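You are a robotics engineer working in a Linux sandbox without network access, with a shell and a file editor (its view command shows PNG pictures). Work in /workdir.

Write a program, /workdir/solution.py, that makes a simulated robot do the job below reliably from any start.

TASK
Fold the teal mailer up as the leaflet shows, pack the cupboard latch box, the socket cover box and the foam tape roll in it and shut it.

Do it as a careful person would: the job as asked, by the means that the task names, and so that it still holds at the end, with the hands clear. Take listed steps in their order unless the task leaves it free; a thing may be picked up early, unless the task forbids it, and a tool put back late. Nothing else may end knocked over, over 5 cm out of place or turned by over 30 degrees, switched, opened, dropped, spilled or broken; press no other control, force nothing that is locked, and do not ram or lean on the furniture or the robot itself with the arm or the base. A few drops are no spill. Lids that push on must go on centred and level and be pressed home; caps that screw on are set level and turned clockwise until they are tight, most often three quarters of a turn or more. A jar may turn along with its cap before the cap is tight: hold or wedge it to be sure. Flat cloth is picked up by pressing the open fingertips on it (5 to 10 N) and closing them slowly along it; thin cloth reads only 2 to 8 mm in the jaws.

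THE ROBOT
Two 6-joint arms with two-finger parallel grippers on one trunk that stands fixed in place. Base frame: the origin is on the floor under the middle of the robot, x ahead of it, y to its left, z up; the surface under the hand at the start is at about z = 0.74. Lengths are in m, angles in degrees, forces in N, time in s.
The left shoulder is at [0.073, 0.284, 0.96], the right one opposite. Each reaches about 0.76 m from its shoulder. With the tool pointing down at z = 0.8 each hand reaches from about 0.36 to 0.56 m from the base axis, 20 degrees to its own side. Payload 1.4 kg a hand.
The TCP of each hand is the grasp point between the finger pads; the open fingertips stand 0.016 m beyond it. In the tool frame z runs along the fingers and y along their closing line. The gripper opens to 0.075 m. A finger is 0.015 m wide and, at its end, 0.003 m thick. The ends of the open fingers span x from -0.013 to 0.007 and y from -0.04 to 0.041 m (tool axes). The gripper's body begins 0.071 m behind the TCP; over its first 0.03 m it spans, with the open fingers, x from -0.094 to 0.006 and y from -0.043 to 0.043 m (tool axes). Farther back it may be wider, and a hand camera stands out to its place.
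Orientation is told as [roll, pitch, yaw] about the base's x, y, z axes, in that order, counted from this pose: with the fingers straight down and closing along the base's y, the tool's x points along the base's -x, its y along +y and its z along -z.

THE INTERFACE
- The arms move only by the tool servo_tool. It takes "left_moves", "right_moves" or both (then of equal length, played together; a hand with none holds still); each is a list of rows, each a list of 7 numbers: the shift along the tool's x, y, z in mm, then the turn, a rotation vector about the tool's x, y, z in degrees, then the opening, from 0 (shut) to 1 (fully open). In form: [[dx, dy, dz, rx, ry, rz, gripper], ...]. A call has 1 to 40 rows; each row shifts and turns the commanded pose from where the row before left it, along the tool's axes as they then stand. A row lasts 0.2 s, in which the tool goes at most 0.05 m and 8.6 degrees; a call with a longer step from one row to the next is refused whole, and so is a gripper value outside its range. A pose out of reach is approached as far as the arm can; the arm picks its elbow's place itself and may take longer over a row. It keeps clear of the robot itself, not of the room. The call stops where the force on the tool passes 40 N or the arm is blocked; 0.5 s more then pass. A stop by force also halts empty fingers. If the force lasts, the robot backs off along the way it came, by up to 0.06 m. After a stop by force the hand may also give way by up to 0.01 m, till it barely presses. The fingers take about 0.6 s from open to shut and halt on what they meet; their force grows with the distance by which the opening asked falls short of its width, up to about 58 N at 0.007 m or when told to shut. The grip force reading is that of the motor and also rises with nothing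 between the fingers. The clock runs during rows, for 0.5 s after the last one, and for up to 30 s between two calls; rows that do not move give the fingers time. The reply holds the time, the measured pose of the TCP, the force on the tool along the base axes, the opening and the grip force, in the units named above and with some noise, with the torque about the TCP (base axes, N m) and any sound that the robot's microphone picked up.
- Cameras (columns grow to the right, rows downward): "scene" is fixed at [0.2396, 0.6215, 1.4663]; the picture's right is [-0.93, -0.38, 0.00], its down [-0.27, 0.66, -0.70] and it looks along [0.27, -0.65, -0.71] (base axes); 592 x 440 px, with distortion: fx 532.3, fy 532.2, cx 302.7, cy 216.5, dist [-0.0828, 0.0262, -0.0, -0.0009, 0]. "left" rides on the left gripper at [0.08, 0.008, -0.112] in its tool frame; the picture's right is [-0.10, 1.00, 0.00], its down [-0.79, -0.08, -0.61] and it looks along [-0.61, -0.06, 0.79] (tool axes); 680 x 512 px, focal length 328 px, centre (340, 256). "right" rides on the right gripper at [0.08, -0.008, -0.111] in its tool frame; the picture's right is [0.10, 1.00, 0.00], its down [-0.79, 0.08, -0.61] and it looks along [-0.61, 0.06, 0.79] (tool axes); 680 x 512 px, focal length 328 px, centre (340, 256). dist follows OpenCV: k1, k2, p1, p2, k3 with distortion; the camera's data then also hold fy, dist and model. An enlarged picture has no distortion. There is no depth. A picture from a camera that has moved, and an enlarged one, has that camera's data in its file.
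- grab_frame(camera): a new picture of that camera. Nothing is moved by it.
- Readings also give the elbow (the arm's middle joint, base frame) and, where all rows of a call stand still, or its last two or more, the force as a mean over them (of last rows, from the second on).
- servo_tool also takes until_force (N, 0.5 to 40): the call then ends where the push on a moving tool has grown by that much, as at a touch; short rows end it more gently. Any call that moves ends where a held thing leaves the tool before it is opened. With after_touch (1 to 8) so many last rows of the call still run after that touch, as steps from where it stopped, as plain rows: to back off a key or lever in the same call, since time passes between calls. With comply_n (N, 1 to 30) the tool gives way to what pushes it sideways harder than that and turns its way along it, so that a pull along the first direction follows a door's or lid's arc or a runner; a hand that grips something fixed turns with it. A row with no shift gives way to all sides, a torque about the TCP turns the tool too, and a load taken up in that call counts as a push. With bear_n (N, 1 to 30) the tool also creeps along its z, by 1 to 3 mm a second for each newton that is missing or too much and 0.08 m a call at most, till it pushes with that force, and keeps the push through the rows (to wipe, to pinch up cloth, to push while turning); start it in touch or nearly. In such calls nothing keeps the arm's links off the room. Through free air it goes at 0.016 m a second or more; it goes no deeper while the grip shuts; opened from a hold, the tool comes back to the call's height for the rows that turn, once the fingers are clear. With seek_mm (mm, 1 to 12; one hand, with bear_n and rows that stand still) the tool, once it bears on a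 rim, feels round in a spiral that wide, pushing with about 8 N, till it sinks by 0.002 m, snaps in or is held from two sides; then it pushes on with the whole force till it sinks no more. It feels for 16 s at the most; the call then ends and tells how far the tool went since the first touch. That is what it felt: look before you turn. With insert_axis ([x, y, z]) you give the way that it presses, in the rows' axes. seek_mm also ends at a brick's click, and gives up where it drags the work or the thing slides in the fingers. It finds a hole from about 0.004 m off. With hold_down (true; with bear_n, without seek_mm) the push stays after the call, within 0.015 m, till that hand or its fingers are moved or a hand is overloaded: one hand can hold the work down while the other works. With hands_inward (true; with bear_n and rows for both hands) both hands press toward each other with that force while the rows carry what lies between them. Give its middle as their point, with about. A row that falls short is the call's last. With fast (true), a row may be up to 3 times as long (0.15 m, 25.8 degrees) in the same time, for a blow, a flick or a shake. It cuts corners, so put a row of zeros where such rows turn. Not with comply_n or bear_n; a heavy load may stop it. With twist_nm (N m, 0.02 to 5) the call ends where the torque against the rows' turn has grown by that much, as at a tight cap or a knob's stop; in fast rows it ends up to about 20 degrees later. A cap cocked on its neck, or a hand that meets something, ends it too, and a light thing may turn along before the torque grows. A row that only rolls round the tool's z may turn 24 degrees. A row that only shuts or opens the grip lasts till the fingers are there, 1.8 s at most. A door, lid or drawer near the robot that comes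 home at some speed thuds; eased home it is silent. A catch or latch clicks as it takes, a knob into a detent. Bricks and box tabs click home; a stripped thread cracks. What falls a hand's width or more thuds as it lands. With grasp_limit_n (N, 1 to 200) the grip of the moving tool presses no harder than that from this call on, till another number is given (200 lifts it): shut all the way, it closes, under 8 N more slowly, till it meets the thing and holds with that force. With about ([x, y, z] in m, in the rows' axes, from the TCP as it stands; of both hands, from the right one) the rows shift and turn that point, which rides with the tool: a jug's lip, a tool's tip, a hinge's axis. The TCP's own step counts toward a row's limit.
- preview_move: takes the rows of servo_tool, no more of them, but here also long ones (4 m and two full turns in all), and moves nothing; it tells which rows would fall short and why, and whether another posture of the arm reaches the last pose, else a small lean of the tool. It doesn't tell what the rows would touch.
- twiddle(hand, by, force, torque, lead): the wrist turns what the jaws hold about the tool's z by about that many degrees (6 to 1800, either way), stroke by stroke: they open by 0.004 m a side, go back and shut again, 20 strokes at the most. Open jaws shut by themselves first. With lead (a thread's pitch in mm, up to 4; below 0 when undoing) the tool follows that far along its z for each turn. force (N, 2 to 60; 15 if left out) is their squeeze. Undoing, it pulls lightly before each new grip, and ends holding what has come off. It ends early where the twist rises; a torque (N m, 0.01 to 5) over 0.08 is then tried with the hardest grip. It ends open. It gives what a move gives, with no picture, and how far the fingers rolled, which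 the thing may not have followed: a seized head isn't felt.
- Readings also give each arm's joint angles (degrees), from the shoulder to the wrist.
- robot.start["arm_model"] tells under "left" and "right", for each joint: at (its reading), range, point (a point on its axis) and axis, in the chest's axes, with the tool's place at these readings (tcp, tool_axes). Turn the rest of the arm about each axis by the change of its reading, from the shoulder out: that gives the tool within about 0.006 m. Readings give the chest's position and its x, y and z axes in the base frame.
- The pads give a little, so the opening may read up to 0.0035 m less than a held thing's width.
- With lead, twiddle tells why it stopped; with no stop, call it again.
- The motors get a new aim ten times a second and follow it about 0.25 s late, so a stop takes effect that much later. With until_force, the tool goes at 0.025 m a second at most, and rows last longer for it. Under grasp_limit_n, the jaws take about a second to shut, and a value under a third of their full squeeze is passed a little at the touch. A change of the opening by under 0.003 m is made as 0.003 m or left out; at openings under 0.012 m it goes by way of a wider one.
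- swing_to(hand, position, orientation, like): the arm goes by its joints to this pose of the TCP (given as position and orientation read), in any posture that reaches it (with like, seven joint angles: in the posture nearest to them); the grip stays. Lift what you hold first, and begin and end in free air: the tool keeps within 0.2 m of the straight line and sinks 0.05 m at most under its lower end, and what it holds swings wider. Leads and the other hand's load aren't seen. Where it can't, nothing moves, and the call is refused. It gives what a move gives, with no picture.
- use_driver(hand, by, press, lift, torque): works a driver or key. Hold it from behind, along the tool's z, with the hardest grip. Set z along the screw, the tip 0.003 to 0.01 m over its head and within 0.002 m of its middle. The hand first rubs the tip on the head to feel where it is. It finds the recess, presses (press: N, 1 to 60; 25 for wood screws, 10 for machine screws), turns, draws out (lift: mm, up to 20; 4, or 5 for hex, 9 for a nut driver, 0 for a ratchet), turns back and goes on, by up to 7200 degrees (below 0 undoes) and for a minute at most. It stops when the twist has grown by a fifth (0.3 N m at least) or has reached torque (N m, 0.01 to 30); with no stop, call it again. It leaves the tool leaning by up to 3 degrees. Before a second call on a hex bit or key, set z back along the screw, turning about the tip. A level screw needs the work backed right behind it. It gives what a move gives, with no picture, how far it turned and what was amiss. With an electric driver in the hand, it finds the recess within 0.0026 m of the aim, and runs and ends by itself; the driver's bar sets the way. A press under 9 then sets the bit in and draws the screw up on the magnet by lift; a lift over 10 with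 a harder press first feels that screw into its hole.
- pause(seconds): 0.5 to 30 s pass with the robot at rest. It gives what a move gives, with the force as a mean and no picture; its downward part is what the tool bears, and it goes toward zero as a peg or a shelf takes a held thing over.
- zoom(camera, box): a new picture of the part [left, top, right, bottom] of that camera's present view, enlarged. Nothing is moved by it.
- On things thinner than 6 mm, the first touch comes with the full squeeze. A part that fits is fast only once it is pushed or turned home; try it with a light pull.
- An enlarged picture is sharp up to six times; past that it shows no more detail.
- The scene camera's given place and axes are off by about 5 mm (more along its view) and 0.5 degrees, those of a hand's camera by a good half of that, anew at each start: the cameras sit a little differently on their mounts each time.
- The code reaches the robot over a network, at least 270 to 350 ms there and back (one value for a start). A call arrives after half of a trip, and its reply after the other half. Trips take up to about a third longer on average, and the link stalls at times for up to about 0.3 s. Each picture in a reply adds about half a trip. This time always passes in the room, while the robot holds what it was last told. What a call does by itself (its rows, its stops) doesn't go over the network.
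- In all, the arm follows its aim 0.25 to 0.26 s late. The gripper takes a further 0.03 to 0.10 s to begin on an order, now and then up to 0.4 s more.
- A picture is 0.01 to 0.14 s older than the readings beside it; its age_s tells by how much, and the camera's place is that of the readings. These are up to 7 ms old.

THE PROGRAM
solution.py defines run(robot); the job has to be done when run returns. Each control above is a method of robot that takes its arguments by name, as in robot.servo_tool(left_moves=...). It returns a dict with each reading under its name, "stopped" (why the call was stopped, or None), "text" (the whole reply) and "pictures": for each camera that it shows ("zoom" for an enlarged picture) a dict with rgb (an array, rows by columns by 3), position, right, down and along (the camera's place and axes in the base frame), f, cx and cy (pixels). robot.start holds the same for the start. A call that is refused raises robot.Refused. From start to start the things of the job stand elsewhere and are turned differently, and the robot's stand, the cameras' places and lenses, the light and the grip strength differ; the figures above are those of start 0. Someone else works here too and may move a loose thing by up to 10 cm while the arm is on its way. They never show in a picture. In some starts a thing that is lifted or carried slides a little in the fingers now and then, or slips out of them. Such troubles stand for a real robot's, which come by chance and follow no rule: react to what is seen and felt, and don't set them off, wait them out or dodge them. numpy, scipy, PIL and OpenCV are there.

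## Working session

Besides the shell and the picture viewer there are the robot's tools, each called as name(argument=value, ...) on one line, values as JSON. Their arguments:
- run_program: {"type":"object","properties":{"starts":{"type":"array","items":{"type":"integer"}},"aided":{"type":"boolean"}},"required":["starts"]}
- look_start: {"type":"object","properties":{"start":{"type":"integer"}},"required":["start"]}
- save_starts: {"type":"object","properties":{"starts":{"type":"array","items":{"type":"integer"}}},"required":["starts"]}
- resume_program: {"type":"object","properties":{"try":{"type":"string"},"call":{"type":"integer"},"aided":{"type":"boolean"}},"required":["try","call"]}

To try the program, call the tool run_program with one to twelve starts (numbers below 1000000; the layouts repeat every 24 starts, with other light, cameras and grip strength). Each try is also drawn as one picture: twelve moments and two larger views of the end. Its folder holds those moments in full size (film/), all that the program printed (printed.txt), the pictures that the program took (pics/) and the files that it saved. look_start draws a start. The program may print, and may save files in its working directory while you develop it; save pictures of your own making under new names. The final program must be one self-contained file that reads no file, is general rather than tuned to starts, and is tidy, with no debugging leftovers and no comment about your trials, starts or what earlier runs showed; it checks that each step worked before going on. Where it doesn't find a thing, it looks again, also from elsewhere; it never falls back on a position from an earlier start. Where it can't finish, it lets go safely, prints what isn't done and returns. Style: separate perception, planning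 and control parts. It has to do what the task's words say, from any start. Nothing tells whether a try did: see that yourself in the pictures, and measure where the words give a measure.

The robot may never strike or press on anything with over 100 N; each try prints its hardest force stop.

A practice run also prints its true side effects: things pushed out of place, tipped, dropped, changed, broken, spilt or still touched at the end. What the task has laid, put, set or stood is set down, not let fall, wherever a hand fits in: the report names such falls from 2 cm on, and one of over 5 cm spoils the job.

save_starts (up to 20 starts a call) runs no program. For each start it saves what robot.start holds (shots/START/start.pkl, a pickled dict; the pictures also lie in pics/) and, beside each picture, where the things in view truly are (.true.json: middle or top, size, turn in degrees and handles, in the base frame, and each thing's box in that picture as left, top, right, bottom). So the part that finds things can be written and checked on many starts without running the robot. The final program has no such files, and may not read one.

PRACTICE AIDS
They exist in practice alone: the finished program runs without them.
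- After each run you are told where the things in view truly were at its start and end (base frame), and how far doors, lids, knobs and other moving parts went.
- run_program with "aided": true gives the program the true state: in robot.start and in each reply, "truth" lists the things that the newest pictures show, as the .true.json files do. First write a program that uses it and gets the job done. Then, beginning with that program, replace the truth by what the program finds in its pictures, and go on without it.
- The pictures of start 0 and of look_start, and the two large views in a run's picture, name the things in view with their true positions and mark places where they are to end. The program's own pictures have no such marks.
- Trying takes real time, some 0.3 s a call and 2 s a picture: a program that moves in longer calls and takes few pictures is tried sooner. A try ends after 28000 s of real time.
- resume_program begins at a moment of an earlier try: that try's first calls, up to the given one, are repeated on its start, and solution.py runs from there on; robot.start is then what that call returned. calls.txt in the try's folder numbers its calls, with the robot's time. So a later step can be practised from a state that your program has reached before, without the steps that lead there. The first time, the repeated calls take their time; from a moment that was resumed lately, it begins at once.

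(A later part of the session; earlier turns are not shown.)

run_program(starts=[10,21,23], aided=true)

```text
start 10: the program ran to its end; ended at 85 s after 52 calls; force stops 0; side effects: kit mailer is still touched; picture: runs/013_start10/film.png
truly, at the start (base frame, m): teal mailer middle [0.379, -0.05, 0.741], turned -86.0 degrees; cupboard latch box middle [0.507, 0.376, 0.749], turned -176.0 degrees; teal mailer inside top [0.382, -0.049, 0.743], turned -86.0 degrees; socket cover box middle [0.301, -0.363, 0.748], turned 26.0 degrees; foam tape roll middle [0.462, -0.394, 0.748], turned 134.0 degrees; teal mailer left front ear middle [0.281, 0.057, 0.741], turned to -0.0 degrees (shut 90.0, open 0.0); teal mailer right inner wall middle [0.394, -0.258, 0.741], turned to 0.0 degrees (shut 90.0, open 0.0); teal mailer right wall top middle [0.391, -0.219, 0.741], turned to 0.0 degrees (shut 90.0, open 0.0); teal mailer front wall middle [0.289, -0.056, 0.741], turned to -0.0 degrees (shut 90.0, open 0.0); teal mailer right outer wall middle [0.388, -0.179, 0.741], turned to -0.0 degrees (shut 90.0, open 0.0); teal mailer left outer wall middle [0.369, 0.08, 0.741], turned to -0.0 degrees (shut 90.0, open 0.0); teal mailer right front ear middle [0.298, -0.17, 0.741], turned to -0.0 degrees (shut 90.0, open 0.0); teal mailer left wall top middle [0.366, 0.12, 0.741], turned to 0.0 degrees (shut 90.0, open 0.0); teal mailer left inner wall middle [0.363, 0.159, 0.741], turned to 0.0 degrees (shut 90.0, open 0.0); teal mailer right back ear middle [0.476, -0.157, 0.741], turned to 0.0 degrees (shut 90.0, open 0.0); teal mailer left back ear middle [0.459, 0.071, 0.741], turned to 0.0 degrees (shut 90.0, open 0.0)
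truly, at the end (base frame, m): teal mailer middle [0.379, -0.05, 0.741], turned -86.0 degrees; cupboard latch box middle [0.507, 0.376, 0.749], turned -176.0 degrees; teal mailer inside top [0.383, -0.05, 0.743], turned -86.0 degrees; socket cover box middle [0.301, -0.363, 0.748], turned 26.0 degrees; foam tape roll middle [0.462, -0.394, 0.748], turned 134.0 degrees; teal mailer right inner wall middle [0.395, -0.258, 0.743], turned to 1.0 degrees (shut 90.0, open 0.0); teal mailer back wall middle [0.47, -0.043, 0.741], turned to 0.0 degrees (shut 90.0, open 0.0); teal mailer right wall top middle [0.392, -0.219, 0.742], turned to 0.9 degrees (shut 90.0, open 0.0); teal mailer left outer wall middle [0.37, 0.08, 0.742], turned to 0.0 degrees (shut 90.0, open 0.0); teal mailer front wall middle [0.289, -0.056, 0.742], turned to 0.1 degrees (shut 90.0, open 0.0); teal mailer left back ear middle [0.46, 0.07, 0.741], turned to 0.0 degrees (shut 90.0, open 0.0); teal mailer left front ear middle [0.282, 0.057, 0.742], turned to 0.0 degrees (shut 90.0, open 0.0); teal mailer right outer wall middle [0.389, -0.18, 0.742], turned to 0.3 degrees (shut 90.0, open 0.0); teal mailer left wall top middle [0.367, 0.12, 0.742], turned to -0.0 degrees (shut 90.0, open 0.0); teal mailer right back ear middle [0.476, -0.157, 0.742], turned to 0.0 degrees (shut 90.0, open 0.0); teal mailer right front ear middle [0.299, -0.17, 0.742], turned to 0.0 degrees (shut 90.0, open 0.0)
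truly, parts that move: teal mailer left front ear turns from 90 (shut) to 0 (open) degrees: -0 at the start, -0 to -0 on the way, 0 at the end; teal mailer right inner wall turns from 90 (shut) to 0 (open) degrees: 0 at the start, 0 to 4.5 on the way, 1 at the end; teal mailer right wall top turns from 90 (shut) to 0 (open) degrees: 0 at the start, 0 to 4.8 on the way, 0.9 at the end; teal mailer front wall turns from 90 (shut) to 0 (open) degrees: -0 at the start, -0 to 0.1 on the way, 0.1 at the end; teal mailer right outer wall turns from 90 (shut) to 0 (open) degrees: -0 at the start, -0 to 6.8 on the way, 0.3 at the end; teal mailer left outer wall turns from 90 (shut) to 0 (open) degrees: -0 at the start, -0 to -0 on the way, 0 at the end; teal mailer right front ear turns from 90 (shut) to 0 (open) degrees: -0 at the start, -0 to -0 on the way, 0 at the end; teal mailer left wall top turns from 90 (shut) to 0 (open) degrees: 0 at the start, 0 to 0 on the way, -0 at the end
10 -5 20 [   1.4 -242.7   -0.4] [   1.4 -241.2   20.3] [6.6, -5.3, -2.4]   TRUTH [0.379, -0.05, 0.741] -86.0 0 {'riw': 3.0, 'rwt': 3.3, 'row': 4.4}
20 -5 20 [ 3.800e+00 -2.423e+02  1.000e-01] [   3.1 -241.6   19.1] [2.1, -3.4, -3.2]   TRUTH [0.379, -0.05, 0.741] -86.0 0 {'riw': 3.1, 'rwt': 3.4, 'row': 4.2}
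30 -5 20 [   3.1 -242.8    1.2] [   2.4 -241.3   17.6] [2.0, -4.6, -2.4]   TRUTH [0.379, -0.05, 0.741] -86.0 0 {'riw': 2.7, 'rwt': 3.0, 'row': 3.9}
40 -5 20 [   5.2 -237.5    2.1] [   1.2 -233.5   19. ] [-2.8, -0.6, -1.8]   TRUTH [0.379, -0.05, 0.741] -86.0 0 {'riw': 3.6, 'rwt': 4.0, 'row': 6.8}
50 -5 20 [   4.  -242.6    2.7] [   4.2 -242.3   15.5] [2.0, -4.2, -3.6]   TRUTH [0.379, -0.05, 0.741] -86.0 0 {'riw': 2.5, 'rwt': 2.7, 'row': 2.5}
10 -8 26 [   2.3 -242.5   -0.3] [   1.3 -241.1   20.5] [-1.4, -4.9, -1.4]   TRUTH [0.379, -0.05, 0.741] -86.0 0 {'riw': 4.5, 'rwt': 4.8, 'row': 3.1}
20 -8 26 [ 3.600e+00 -2.425e+02 -2.000e-01] [   2.7 -241.5   18.4] [1.2, -4.3, -1.1]   TRUTH [0.379, -0.05, 0.741] -86.0 0 {'riw': 3.4, 'rwt': 3.7, 'row': 3.6}
30 -8 26 [   3.4 -242.5    0.7] [   2.8 -240.5   17.8] [5.6, -5.0, -3.2]   TRUTH [0.379, -0.05, 0.741] -86.0 0 {'riw': 4.5, 'rwt': 4.7, 'row': 2.8}
40 -8 26 [   5.5 -242.1    1.4] [   4.9 -240.9   16.9] [6.7, -10.2, -3.8]   TRUTH [0.379, -0.05, 0.741] -86.0 0 {'riw': 4.1, 'rwt': 4.2, 'row': 1.7}
50 -8 26 [   4.8 -242.3    2.5] [   4.4 -242.1   12.1] [1.3, -6.8, -1.5]   TRUTH [0.379, -0.05, 0.741] -86.0 0 {'riw': 2.3, 'rwt': 2.5, 'row': 1.3}

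start 21: the program ran to its end; ended at 89 s after 52 calls; force stops 0; side effects: kit mailer is still touched; picture: runs/013_start21/film.png
truly, at the start (base frame, m): teal mailer middle [0.361, -0.027, 0.741], turned -92.0 degrees; cupboard latch box middle [0.329, 0.377, 0.749], turned -160.0 degrees; teal mailer inside top [0.365, -0.027, 0.743], turned -92.0 degrees; socket cover box middle [0.497, -0.34, 0.748], turned -46.0 degrees; foam tape roll middle [0.24, -0.242, 0.748], turned -127.0 degrees; teal mailer left outer wall middle [0.366, 0.103, 0.741], turned to -0.0 degrees (shut 90.0, open 0.0); teal mailer left front ear middle [0.276, 0.09, 0.741], turned to -0.0 degrees (shut 90.0, open 0.0); teal mailer left wall top middle [0.367, 0.143, 0.741], turned to 0.0 degrees (shut 90.0, open 0.0); teal mailer left inner wall middle [0.368, 0.182, 0.741], turned to 0.0 degrees (shut 90.0, open 0.0); teal mailer left back ear middle [0.454, 0.084, 0.741], turned to 0.0 degrees (shut 90.0, open 0.0); teal mailer front wall middle [0.271, -0.024, 0.741], turned to -0.0 degrees (shut 90.0, open 0.0); teal mailer right front ear middle [0.268, -0.138, 0.741], turned to -0.0 degrees (shut 90.0, open 0.0); teal mailer right outer wall middle [0.356, -0.157, 0.741], turned to -0.0 degrees (shut 90.0, open 0.0); teal mailer right wall top middle [0.355, -0.197, 0.741], turned to 0.0 degrees (shut 90.0, open 0.0); teal mailer right inner wall middle [0.354, -0.236, 0.741], turned to 0.0 degrees (shut 90.0, open 0.0); teal mailer back wall middle [0.452, -0.03, 0.741], turned to -0.0 degrees (shut 90.0, open 0.0)
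truly, at the end (base frame, m): teal mailer middle [0.363, -0.026, 0.741], turned -92.0 degrees; cupboard latch box middle [0.329, 0.377, 0.749], turned -160.0 degrees; teal mailer inside top [0.367, -0.026, 0.743], turned -92.0 degrees; socket cover box middle [0.497, -0.34, 0.748], turned -46.0 degrees; foam tape roll middle [0.24, -0.242, 0.748], turned -127.0 degrees; teal mailer right inner wall middle [0.355, -0.234, 0.743], turned to 0.9 degrees (shut 90.0, open 0.0); teal mailer left outer wall middle [0.367, 0.104, 0.742], turned to 0.1 degrees (shut 90.0, open 0.0); teal mailer right wall top middle [0.357, -0.195, 0.742], turned to 0.8 degrees (shut 90.0, open 0.0); teal mailer back wall middle [0.453, -0.029, 0.741], turned to 0.0 degrees (shut 90.0, open 0.0); teal mailer front wall middle [0.272, -0.022, 0.742], turned to 0.1 degrees (shut 90.0, open 0.0); teal mailer left back ear middle [0.456, 0.085, 0.742], turned to 0.0 degrees (shut 90.0, open 0.0); teal mailer left front ear middle [0.278, 0.092, 0.742], turned to 0.0 degrees (shut 90.0, open 0.0); teal mailer left wall top middle [0.369, 0.144, 0.742], turned to -0.0 degrees (shut 90.0, open 0.0); teal mailer right outer wall middle [0.358, -0.155, 0.742], turned to 0.2 degrees (shut 90.0, open 0.0); teal mailer right front ear middle [0.27, -0.136, 0.742], turned to 0.0 degrees (shut 90.0, open 0.0); teal mailer left inner wall middle [0.37, 0.183, 0.742], turned to -0.0 degrees (shut 90.0, open 0.0)
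truly, parts that move: teal mailer left outer wall turns from 90 (shut) to 0 (open) degrees: -0 at the start, -0 to 0.1 on the way, 0.1 at the end; teal mailer left front ear turns from 90 (shut) to 0 (open) degrees: -0 at the start, -0 to -0 on the way, 0 at the end; teal mailer left wall top turns from 90 (shut) to 0 (open) degrees: 0 at the start, 0 to 0 on the way, -0 at the end; teal mailer left inner wall turns from 90 (shut) to 0 (open) degrees: 0 at the start, 0 to 0 on the way, -0 at the end; teal mailer left back ear turns from 90 (shut) to 0 (open) degrees: 0 at the start, 0 to 0 on the way, 0 at the end; teal mailer front wall turns from 90 (shut) to 0 (open) degrees: -0 at the start, -0 to 0.1 on the way, 0.1 at the end; teal mailer right front ear turns from 90 (shut) to 0 (open) degrees: -0 at the start, -0 to -0 on the way, 0 at the end; teal mailer right outer wall turns from 90 (shut) to 0 (open) degrees: -0 at the start, -0 to 4.4 on the way, 0.2 at the end
10 -5 20 [   0.5 -243.5   -1.8] [-1.000e-01 -2.424e+02  1.950e+01] [-0.4, -3.8, -3.3]   TRUTH [0.361, -0.027, 0.741] -92.0 0 {'riw': 3.4, 'rwt': 3.7, 'row': 4.4}
20 -5 20 [   1.6 -243.8   -1.4] [   0.8 -242.7   17.2] [0.0, -3.9, -0.8]   TRUTH [0.361, -0.027, 0.741] -92.0 0 {'riw': 3.4, 'rwt': 3.7, 'row': 4.0}
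30 -5 20 [   3. -244.   -1.] [   2.1 -240.4   17. ] [1.0, -4.7, -1.6]   TRUTH [0.361, -0.027, 0.741] -92.0 0 {'riw': 5.1, 'rwt': 5.3, 'row': 3.5}
40 -5 20 [   2.9 -244.    -0.5] [   2.2 -243.4   14.4] [1.3, -5.2, -2.7]   TRUTH [0.361, -0.027, 0.741] -92.0 0 {'riw': 3.0, 'rwt': 3.2, 'row': 2.8}
50 -5 20 [ 4.400e+00 -2.439e+02 -1.000e-01] [   3.5 -243.2   13.7] [1.4, -7.4, -1.9]   TRUTH [0.361, -0.027, 0.741] -92.0 0 {'riw': 4.0, 'rwt': 4.1, 'row': 1.6}
10 -8 26 [   1.1 -243.3   -1.8] [   0.5 -241.7   19.3] [-0.7, -5.6, -1.9]   TRUTH [0.361, -0.027, 0.741] -92.0 0 {'riw': 5.6, 'rwt': 5.8, 'row': 2.4}
20 -8 26 [   1.9 -243.7   -1.6] [   1.3 -242.3   15.9] [0.3, -6.0, -2.1]   TRUTH [0.362, -0.027, 0.741] -92.0 0 {'riw': 4.3, 'rwt': 4.5, 'row': 2.5}
30 -8 26 [   1.6 -243.9   -1. ] [   0.8 -242.6   15.1] [2.5, -7.5, -0.8]   TRUTH [0.362, -0.027, 0.741] -92.0 0 {'riw': 3.9, 'rwt': 4.1, 'row': 2.5}
40 -8 26 [   4.1 -243.9   -0.6] [   3.5 -243.2   13. ] [2.0, -6.3, -2.2]   TRUTH [0.362, -0.027, 0.741] -92.0 0 {'riw': 4.5, 'rwt': 4.5, 'row': 1.1}
50 -8 26 [ 4.000e+00 -2.424e+02  1.000e-01] [   3.1 -241.3   10.4] [0.8, -8.2, -1.5]   TRUTH [0.363, -0.026, 0.741] -92.0 0 {'riw': 3.0, 'rwt': 3.1, 'row': 1.1}

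start 23: the program ran to its end; ended at 67 s after 52 calls; force stops 0; side effects: kit mailer back is still touched; picture: runs/013_start23/film.png
truly, at the start (base frame, m): teal mailer middle [0.397, -0.02, 0.741], turned -88.0 degrees; cupboard latch box middle [0.389, 0.371, 0.749], turned -125.0 degrees; teal mailer inside top [0.401, -0.02, 0.743], turned -88.0 degrees; socket cover box middle [0.255, -0.246, 0.748], turned 110.0 degrees; foam tape roll middle [0.523, -0.362, 0.748], turned 160.0 degrees; teal mailer right inner wall middle [0.404, -0.229, 0.741], turned to 0.0 degrees (shut 90.0, open 0.0); teal mailer right wall top middle [0.403, -0.19, 0.741], turned to 0.0 degrees (shut 90.0, open 0.0); teal mailer right front ear middle [0.312, -0.137, 0.741], turned to -0.0 degrees (shut 90.0, open 0.0); teal mailer right outer wall middle [0.402, -0.15, 0.741], turned to -0.0 degrees (shut 90.0, open 0.0); teal mailer left front ear middle [0.305, 0.091, 0.741], turned to -0.0 degrees (shut 90.0, open 0.0); teal mailer right back ear middle [0.49, -0.132, 0.741], turned to 0.0 degrees (shut 90.0, open 0.0); teal mailer front wall middle [0.307, -0.023, 0.741], turned to 0.0 degrees (shut 90.0, open 0.0); teal mailer left outer wall middle [0.393, 0.109, 0.741], turned to -0.0 degrees (shut 90.0, open 0.0); teal mailer left wall top middle [0.392, 0.149, 0.741], turned to 0.0 degrees (shut 90.0, open 0.0); teal mailer left inner wall middle [0.391, 0.188, 0.741], turned to 0.0 degrees (shut 90.0, open 0.0); teal mailer back wall middle [0.488, -0.018, 0.741], turned to -0.0 degrees (shut 90.0, open 0.0)
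truly, at the end (base frame, m): teal mailer middle [0.402, -0.023, 0.742], turned -88.0 degrees; cupboard latch box middle [0.389, 0.371, 0.749], turned -125.0 degrees; teal mailer inside top [0.406, -0.022, 0.743], turned -88.0 degrees; socket cover box middle [0.255, -0.246, 0.748], turned 110.0 degrees; foam tape roll middle [0.523, -0.362, 0.748], turned 160.0 degrees; teal mailer back wall middle [0.493, -0.02, 0.741], turned to -0.0 degrees (shut 90.0, open 0.0); teal mailer lid middle [0.581, -0.017, 0.741], turned to 0.0 degrees (shut 90.0, open 0.0); teal mailer left back ear middle [0.487, 0.094, 0.742], turned to 0.1 degrees (shut 90.0, open 0.0); teal mailer right back ear middle [0.495, -0.134, 0.742], turned to 0.1 degrees (shut 90.0, open 0.0); teal mailer left lid wing middle [0.577, 0.092, 0.742], turned to 0.0 degrees (shut 90.0, open 0.0); teal mailer right lid wing middle [0.584, -0.126, 0.742], turned to 0.0 degrees (shut 90.0, open 0.0); teal mailer left outer wall middle [0.398, 0.107, 0.742], turned to 0.0 degrees (shut 90.0, open 0.0); teal mailer right outer wall middle [0.406, -0.153, 0.742], turned to 0.0 degrees (shut 90.0, open 0.0); teal mailer front wall middle [0.312, -0.026, 0.742], turned to -0.0 degrees (shut 90.0, open 0.0); teal mailer tuck flap middle [0.667, -0.014, 0.741], turned to -0.0 degrees (shut 90.0, open 0.0); teal mailer left wall top middle [0.397, 0.147, 0.742], turned to -0.0 degrees (shut 90.0, open 0.0)
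truly, parts that move: teal mailer right inner wall turns from 90 (shut) to 0 (open) degrees: 0 at the start, 0 to 0 on the way, 0 at the end; teal mailer right wall top turns from 90 (shut) to 0 (open) degrees: 0 at the start, 0 to 0 on the way, 0 at the end; teal mailer right front ear turns from 90 (shut) to 0 (open) degrees: -0 at the start, -0 to -0 on the way, -0 at the end; teal mailer right outer wall turns from 90 (shut) to 0 (open) degrees: -0 at the start, -0 to -0 on the way, 0 at the end; teal mailer left front ear turns from 90 (shut) to 0 (open) degrees: -0 at the start, -0 to -0 on the way, -0 at the end; teal mailer right back ear turns from 90 (shut) to 0 (open) degrees: 0 at the start, 0 to 0.1 on the way, 0.1 at the end; teal mailer front wall turns from 90 (shut) to 0 (open) degrees: 0 at the start, 0 to 0 on the way, -0 at the end; teal mailer left outer wall turns from 90 (shut) to 0 (open) degrees: -0 at the start, -0 to -0 on the way, 0 at the end
10 -5 20 [-100.7  -98.6  129.3] [-109.4  -99.8  140.9] [1.4, -0.8, -0.9]   TRUTH [0.401, -0.022, 0.742] -88.0 0 {}
20 -5 20 [-127.8  -83.2  146.5] [-125.7  -83.9  165.9] [0.5, 0.0, -1.5]   TRUTH [0.401, -0.022, 0.742] -88.0 0 {}
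30 -5 20 [-146.4  -64.6  178.8] [-141.1  -68.9  195.4] [0.6, 0.3, -1.2]   TRUTH [0.401, -0.022, 0.742] -88.0 0 {}
40 -5 20 [-151.8  -59.3  204.5] [-145.   -66.4  221.5] [-1.0, -0.5, -2.2]   TRUTH [0.401, -0.022, 0.742] -88.0 0 {}
50 -5 20 [-156.2  -54.   246.9] [-153.9  -56.5  257.9] [-1.6, -0.4, -1.2]   TRUTH [0.401, -0.022, 0.742] -88.0 0 {}
10 -8 26 [-129.1  -85.4  244.2] [-123.3  -89.3  265.7] [-3.4, -2.0, -3.1]   TRUTH [0.402, -0.022, 0.742] -88.0 0 {}
20 -8 26 [-128.2  -83.5  241.1] [-123.5  -87.9  265.2] [-3.3, -2.6, -5.0]   TRUTH [0.402, -0.022, 0.742] -88.0 0 {}
30 -8 26 [-127.6  -82.5  239.9] [-123.1  -87.4  263.3] [-1.5, -1.4, -2.4]   TRUTH [0.402, -0.022, 0.742] -88.0 0 {}
40 -8 26 [-141.   -67.1  273. ] [-141.3  -67.5  273.3] [2.8, -1.6, 1.5]   TRUTH [0.402, -0.023, 0.742] -88.0 0 {}
50 -8 26 [-142.7  -65.2  273.6] [-142.5  -65.3  273.7] [3.6, 5.2, 4.6]   TRUTH [0.402, -0.023, 0.742] -88.0 0 {}
```

```bash
cd /workdir; ls; ls dev; ls runs | tail -20; cat dev/lib0.py
```

```text
__pycache__
dev
pics
runs
shots
solution.py
start0
a.png
b.png
build.sh
cal.py
calfit.py
calib_fit.pkl
exp1.py
exp2.py
exp3.py
exp4.py
lib0.py
lib1.py
m.py
mkcal.py
model0.py
ortho.py
ortho_raw.png
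p.sh
parts.py
pnp.py
survey.py
survey0.png
survey1.png
survey2.png
survey3.png
t.py
002_start1
004_start0
005_start0
006_start0
007_start10
008_start10
009_start10
009_start23
010_start10
010_start23
011_start10
011_start21
011_start23
012_start10
012_start21
012_start23
013_start10
013_start21
013_start23
import json, pickle
import numpy as np
import cv2
from scipy.spatial.transform import Rotation as Rot

DOWN = np.diag([-1.0, 1.0, -1.0])
def rot(axis, deg):
    a = np.asarray({'x': (1,0,0), 'y': (0,1,0), 'z': (0,0,1)}[axis] if isinstance(axis, str) else axis, float)
    return Rot.from_rotvec(a/np.linalg.norm(a)*np.radians(deg)).as_matrix()
def pose(R=None, p=(0,0,0)):
    T = np.eye(4)
    if R is not None: T[:3,:3] = R
    T[:3,3] = p
    return T
def inv(T):
    return pose(T[:3,:3].T, -T[:3,:3].T@T[:3,3])
def ap(T, p):
    return np.asarray(p, float)@T[:3,:3].T + T[:3,3]
def rpy(r):
    return Rot.from_euler('xyz', r, degrees=True).as_matrix()@DOWN
def to_rpy(R):
    return Rot.from_matrix(R@DOWN).as_euler('xyz', degrees=True)
def read_pose(r, h):
    return pose(rpy(r[h+'_orientation']), r[h+'_position'])
def rotvec(R):
    return np.degrees(Rot.from_matrix(R).as_rotvec())
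def lerp(A, B, t):
    return pose(A[:3,:3]@Rot.from_rotvec(np.radians(rotvec(A[:3,:3].T@B[:3,:3]))*t).as_matrix(), A[:3,3]*(1-t)+B[:3,3]*t)
def row(A, B, g):
    D = inv(A)@B
    return [*map(float, D[:3,3]*1000), *map(float, rotvec(D[:3,:3])), float(g)]
def line(A, B, step=0.03, turn=8.0):
    D = inv(A)@B
    n = int(max(1, np.ceil(np.linalg.norm(D[:3,3])/step), np.ceil(np.linalg.norm(rotvec(D[:3,:3]))/turn)))
    return [lerp(A, B, (i+1)/n) for i in range(n)]
def fmt(T):
    return f"{np.round(T[:3,3]*1000,1)} {np.round(to_rpy(T[:3,:3]),1)}"

class Kin:
    """Arm kinematics in the base frame. Angles: yaw, shoulder, elbow, wrist pitch, wrist side, roll."""
    def __init__(self, model, chest):
        use = [0,1,3,4,5,6]
        self.at = np.array(model['at'])[use]
        self.range = np.array(model['range'])[use]
        self.point = np.array(model['point'])[use]+chest
        self.axis = np.array(model['axis'])[use]
        self.axis /= np.linalg.norm(self.axis,axis=1)[:,None]
        A = np.array(model['tool_axes']).T
        U,_,V = np.linalg.svd(A)
        self.T0 = pose(U@V, np.array(model['tcp'])+chest)
    def chain(self, q):
        T = np.eye(4); pts=[]; axes=[]
        for p,a,d in zip(self.point,self.axis,np.radians(np.asarray(q)-self.at)):
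            pts.append(T[:3,:3]@p+T[:3,3]); axes.append(T[:3,:3]@a)
            R = cv2.Rodrigues(a*d)[0]
            T = T@pose(R, p-R@p)
        return T@self.T0, np.array(pts), np.array(axes)
    def fk(self, q): return self.chain(q)[0]
    def jac(self, q):
        T,p,a = self.chain(q)
        return T, np.vstack([np.cross(a,T[:3,3]-p).T, a.T])
    def ik(self, G, q):
        q = np.array(q,float); W = np.array([1,1,1,.2,.2,.2])
        for _ in range(60):
            T,J = self.jac(q)
            e = np.r_[G[:3,3]-T[:3,3], cv2.Rodrigues(G[:3,:3]@T[:3,:3].T)[0].ravel()]*W
            if np.linalg.norm(e)<1e-4: break
            J = J*W[:,None]
            d = np.degrees(np.linalg.solve(J.T@J+1e-5*np.eye(6), J.T@e))
            q = np.clip(q+d*min(1,20/np.abs(d).max()), *self.range.T)
        return q, np.linalg.norm(e)
def joints(r,h): return np.array(r[h+'_joint angles'])[[0,1,3,4,5,6]]

HANDS=('left','right')
class Bot:
    def __init__(self, robot):
        self.robot=robot; self.r=robot.start
        self.cmd={h:read_pose(self.r,h) for h in HANDS}
        self.g={h:1.0 for h in HANDS}
    def play(self, paths, grips=None, quiet=False, **k):
        """paths: hand -> list of poses, one a row"""
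        n=max(len(p) for p in paths.values())
        for h in paths:
            if grips and h in grips: self.g[h]=grips[h]
        for i in range(0,n,40):
            a={}
            for h,P in paths.items():
                P=[self.cmd[h]]+(list(P)+[P[-1]]*n)[i:min(n,i+40)]
                a[h+'_moves']=[row(x,y,self.g[h]) for x,y in zip(P,P[1:])]
                self.cmd[h]=P[-1]
            self.r=self.robot.servo_tool(**a,**k)
            if self.r['stopped']:
                print('STOPPED',self.r['stopped'])
                for h in paths: self.cmd[h]=read_pose(self.r,h)
                break
        if not quiet:
            for h in paths:
                print(f"t={self.r['time']} {h[0]} cmd {fmt(self.cmd[h])} d {np.round((read_pose(self.r,h)-self.cmd[h])[:3,3]*1000,1)} F {self.r[h+'_wrist_force']} w {self.r[h+'_width']}", [v for k_,v in self.r.items() if 'sound' in k_ or 'hear' in k_])
        return self.r
    def go(self, h, *Ts, g=None, step=0.03, turn=8.0, **k):
        P=[self.cmd[h]]
        for T in Ts: P+=line(P[-1],T,step,turn)
        return self.play({h:P[1:]}, None if g is None else {h:g}, **k)
    def grip(self,h,g,n=4): return self.play({h:[self.cmd[h]]*n},{h:g})
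    def truth(self, cam='scene', box=None):
        r=self.robot.grab_frame(camera=cam) if box is None else self.robot.zoom(camera=cam,box=box)
        self.last=r
        return self.show(r)
    def show(self,r):
        T={t['name']:t for t in r.get('truth',[])}
        m=T.get('teal mailer',{})
        print('   TRUTH',m.get('centre'),m.get('yaw'),m.get('tilt'),{''.join(w[0] for w in n.split()[2:]):t['now'] for n,t in T.items() if 'now' in t and abs(t['now'])>0.5})
        return T
def mailer_frame(T):
    m=T['teal mailer']
    yaw=m['yaw']+90
    for a,b in (('teal mailer left outer wall','teal mailer right outer wall'),):
        if a in T and b in T:
            d=np.array(T[a]['pivot'])-T[b]['pivot']; y2=np.degrees(np.arctan2(d[1],d[0]))-90
            yaw+=((y2-yaw+180)%360-180)/2
    return pose(rot('z',yaw),[*m['centre'][:2],0.74])
def tip(p, r=(0,0,0)):
    """pose of the TCP that puts the fingertips at p (mm), with orientation r"""
    R=rpy(r) if np.ndim(r)==1 else r
    return pose(R, np.array(p)/1000-R@[0,0,0.016])
def ftip(p, r, g=0, side=-1, x=0.0):
    """pose of the TCP that puts one finger's tip (side = sign of tool y) at p (mm)"""
    R=rpy(r) if np.ndim(r)==1 else r
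    return pose(R, np.array(p)/1000-R@[x,side*g*0.0375,0.016])
def ori(yaw=0, rx=0, ry=0):
    """fingers down, turned by yaw, then leaned about the frame's x and y"""
    return rot('y',ry)@rot('x',rx)@rot('z',yaw)@DOWN
```

```bash
cd /workdir; cat dev/lib1.py; cat dev/model0.py; cat dev/build.sh; cat dev/exp3.py; cat dev/m.py
```

```text
class Bot2(Bot):
    """commands in the true frame"""
    def __init__(self, robot, st=None):
        self.robot=robot; self.r=robot.start
        self.st=st if st is not None else min(CAL,key=lambda s:np.abs(np.array(CAL[s]['key'])-robot.start['left_position']).sum())
        c=CAL[self.st]; self.off={h:np.array(c['off'][h]) for h in HANDS}; self.M=np.array(c['M'])
        self.K={h:Kin(MODEL[h],np.array([0,0.0002,0.96])) for h in HANDS}
        self.cmd={h:read_pose(self.r,h) for h in HANDS}
        self.g={h:min(1,self.r[h+'_width']/0.075) for h in HANDS}
        self.q={h:joints(self.r,h) for h in HANDS}
        self.aim={h:self.true(h) for h in HANDS}
    def true(self,h,r=None):
        r=r or self.r; q,_=self.K[h].ik(read_pose(r,h),joints(r,h)); return self.K[h].fk(q+self.off[h])
    def conv(self,h,T):
        q,e=self.K[h].ik(T,self.q[h]+self.off[h]); self.q[h]=q-self.off[h]
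        if e>2e-3: print('   IK short',h,round(e,4),q.round())
        return self.K[h].fk(self.q[h])
    def move(self, left=None, right=None, g=None, step=0.02, turn=7.5, quiet=False, hold=0, **k):
        """left/right: lists of poses in the mailer frame"""
        W={h:([P] if isinstance(P,np.ndarray) else list(P)) for h,P in (('left',left),('right',right)) if P is not None}
        n=max(len(P) for P in W.values()); paths={h:[] for h in W}
        for i in range(n):
            G={h:self.M@P[min(i,len(P)-1)] for h,P in W.items()}
            m=max(len(line(self.aim[h],G[h],step,turn)) for h in W)
            for h in W:
                paths[h]+=[self.conv(h,lerp(self.aim[h],G[h],(j+1)/m)) for j in range(m)]; self.aim[h]=G[h]
        for h in W: paths[h]+=[paths[h][-1]]*hold
        if g is not None and not isinstance(g,dict): g={h:g for h in W}
        self.play(paths,g,quiet=True,**k)
        for h in W:
            if self.r['stopped']: self.aim[h]=self.true(h)
            if not quiet: self.say(h)
        return self.r
    def tipat(self,h,side=0): return ap(inv(self.M)@self.true(h),[0,side*self.r[h+'_width']/2,0.016])*1000
    def say(self,h):
        a=ap(inv(self.M)@self.aim[h],[0,0,0.016])*1000
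        snd=[l for l in self.r['text'].split('\n') if not l.startswith(('left','right','chest','time'))]
        print(f"t={self.r['time']} {h[0]} aim {a.round().tolist()} d {(self.tipat(h)-a).round(1).tolist()} F {self.r[h+'_wrist_force']} w {self.r[h+'_width']}",*snd)
    def relocate(self,T):
        m=T['teal mailer']; self.M=mailer_frame(T)
THICK = 0.003
def _mirror(half):
    return half + [(x, -y) for x, y in half[::-1]]
def _panels():
    """name: (parent, hinge point, outward direction, outline) in mm on the flat blank"""
    notch = [(-126.5+11*np.sin(a), 11*np.cos(a)) for a in np.radians([0, 30, 60])][::-1]
    P = {
        'base': (None, (0,0), (1,0), _mirror([(-54,90.3),(-53,93.3),(53,93.3),(54,90.3)])),
        'front': ('base', (-54,0), (-1,0), [(-115.5,0)]+_mirror(notch+[(-126.5,90.3),(-54,90.3)])),
        'back': ('base', (54,0), (1,0), _mirror([(54,90.3),(127,90.3)])),
        'lid': ('back', (127,0), (1,0), _mirror([(127,82.2),(231.6,82.2)])),
        'flap': ('lid', (231.6,0), (1,0), _mirror([(231.6,77.5),(276,77.5),(284.4,75.8),(291.5,71),(296.3,64),(298,55.5)])),
    }
    ear = [(57.3,90),(57.3,136.8),(61.3,140.8),(109.3,140.8),(123.3,116.5),(124.7,90)]
    for s, k in ((1,'L'),(-1,'R')):
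        f = lambda pts: [(x, s*y) for x, y in pts]
        P['ear_f'+k] = ('front', (0,s*90), (0,s), f([(-x,y) for x,y in ear]))
        P['ear_b'+k] = ('back', (0,s*90), (0,s), f(ear))
        P['outer'+k] = ('base', (0,s*93.3), (0,s), f([(-54,93.3),(-55.5,97),(-55.5,166.5),(55.5,166.5),(55.5,97),(54,93.3)]))
        P['top'+k] = ('outer'+k, (0,s*166.3), (0,s), f([(-51.3,166.3),(-51.3,173.2),(51.3,173.2),(51.3,166.3)]))
        P['inner'+k] = ('top'+k, (0,s*173.2), (0,s), f([(-51.3,173.2),(-48.3,243.8),(48.3,243.8),(51.3,173.2)]))
        P['wing'+k] = ('lid', (0,s*82.2), (0,s), f([(129.3,82.2),(132.7,97),(140.7,113.8),(155,129.5),(174,145.8),(202.7,145.8),(224.7,82.2)]))
    return P
PANELS=_panels()
def inside(poly, p):
    a=np.asarray(poly); b=np.roll(a,-1,0); x,y=p[...,0,None],p[...,1,None]
    with np.errstate(all='ignore'):
        c=((a[:,1]>y)!=(b[:,1]>y))&(x<a[:,0]+(y-a[:,1])*(b[:,0]-a[:,0])/(b[:,1]-a[:,1]))
    return c.sum(-1)%2==1
def edge_samples(step=3.0):
    out=[]
    for n,(par,hp,hd,poly) in PANELS.items():
        poly=np.array(poly,float)
        for a,b in zip(poly,np.roll(poly,-1,0)):
            L=np.linalg.norm(b-a)
            if L<3.5: continue
            t=(b-a)/L; nn=np.array([t[1],-t[0]])
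            if inside(poly,(a+b)/2+nn*0.2): nn=-nn
            k=max(1,int(L/step))
            for u in (np.arange(k)+.5)/k:
                p=a+(b-a)*u
                if any(inside(np.array(v[3],float),p+nn*0.9) for m,v in PANELS.items()): continue
                if n.startswith('inner') and abs(p[1])>243 and 15<abs(p[0])<41: continue
                out.append((n,p,nn))
    for sx in(1,-1):
        for sy in(1,-1):
            for x in np.arange(20,38,3.):
                out.append(('base',np.array([sx*x,sy*85.5]),np.array([0,sy])))
                out.append(('base',np.array([sx*x,sy*89.5]),np.array([0,-sy])))
            out.append(('base',np.array([sx*17,sy*87.5]),np.array([sx,0])))
            out.append(('base',np.array([sx*39.6,sy*87.5]),np.array([-sx,0])))
    return out
cat dev/lib0.py dev/cal.py dev/lib1.py dev/$1 > solution.py; python3 -m py_compile solution.py; date
def run(robot):
    b=Bot2(robot)
    if b.st!=23:
        L=ori(-90,-20,0)
        b.move(left=[tip([0,30,150],L),tip([0,30,20],L)],g=0,quiet=True,step=0.04)
        b.move(left=tip([0,30,-25],L),step=0.01,quiet=True)
    else:
        L=ori(0,0,-15)
        L=ori(-90,-10,-15)
        b.move(left=[tip([90,0,150],L),tip([90,0,20],L)],g=0,quiet=True,step=0.04)
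        b.move(left=tip([90,0,-30],L),step=0.01,quiet=True)
    g=0.3
    for tilt,dz,pre,sp in [(t,dz,pre,sp) for dz,pre,sp in ((-5,20,0.006),(-8,26,0.010)) for t in (10,20,30,40,50)]:
        if b.st!=23:
            r=ori(0,tilt,0); F=lambda u,z: ftip([0,-244+u,z],r,g)
        else:
            r=ori(90,0,-tilt); F=lambda u,z: ftip([-126.5+u,-22,z],r,g,side=1)
        b.move(right=[F(-12,60),F(-12,15)] if tilt==10 else F(-12,15),g=g,quiet=True,step=0.04)
        b.move(right=[F(-10,dz),F(pre,dz)],step=0.006,quiet=True)
        p0=b.tipat('right',1 if b.st==23 else -1)
        b.move(right=F(pre,24 if b.st!=23 else 16),step=sp,quiet=True)
        p1=b.tipat('right',1 if b.st==23 else -1)
        print(tilt,dz,pre,p0.round(1),p1.round(1),b.r['right_wrist_force'],end='')
        b.truth('right')
        b.move(right=F(-12,20),quiet=True)
"""montage: python3 dev/m.py RUN cols scale name..."""
import sys,glob,os
from PIL import Image,ImageDraw
run=sys.argv[1]
run=sorted(glob.glob('runs/*'),key=lambda s:int(os.path.basename(s).split('_')[0]))[-1] if run=='-' else glob.glob(f'runs/{run}*')[0]
cols=int(sys.argv[2]); sc=float(sys.argv[3])
fs=[]
for n in sys.argv[4:]:
    if ':' in n:
        a,b=n.split(':'); al=sorted(glob.glob(f'{run}/pics/*.png'),key=lambda s:int(os.path.basename(s).split('_')[0])); fs+=al[int(a) if a else None:int(b) if b else None]
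    elif n.isdigit(): fs+=sorted(glob.glob(f'{run}/pics/{int(n):03d}_*.png'))
    else: fs+=sorted(glob.glob(f'{run}/{n}'))
ims=[Image.open(f).convert('RGB') for f in fs]
w=int(max(i.width for i in ims)*sc); h=int(max(i.height for i in ims)*sc)
out=Image.new('RGB',(w*cols,h*((len(ims)+cols-1)//cols)))
for k,(f,i) in enumerate(zip(fs,ims)):
    i=i.resize((int(i.width*sc),int(i.height*sc)),Image.LANCZOS).point(lambda v:int(255*(v/255)**0.75)); ImageDraw.Draw(i).text((3,3),os.path.basename(f)[:-4],fill='yellow'); out.paste(i,(w*(k%cols),h*(k//cols)))
out.save('dev/a.png'); print(run,len(fs))
```

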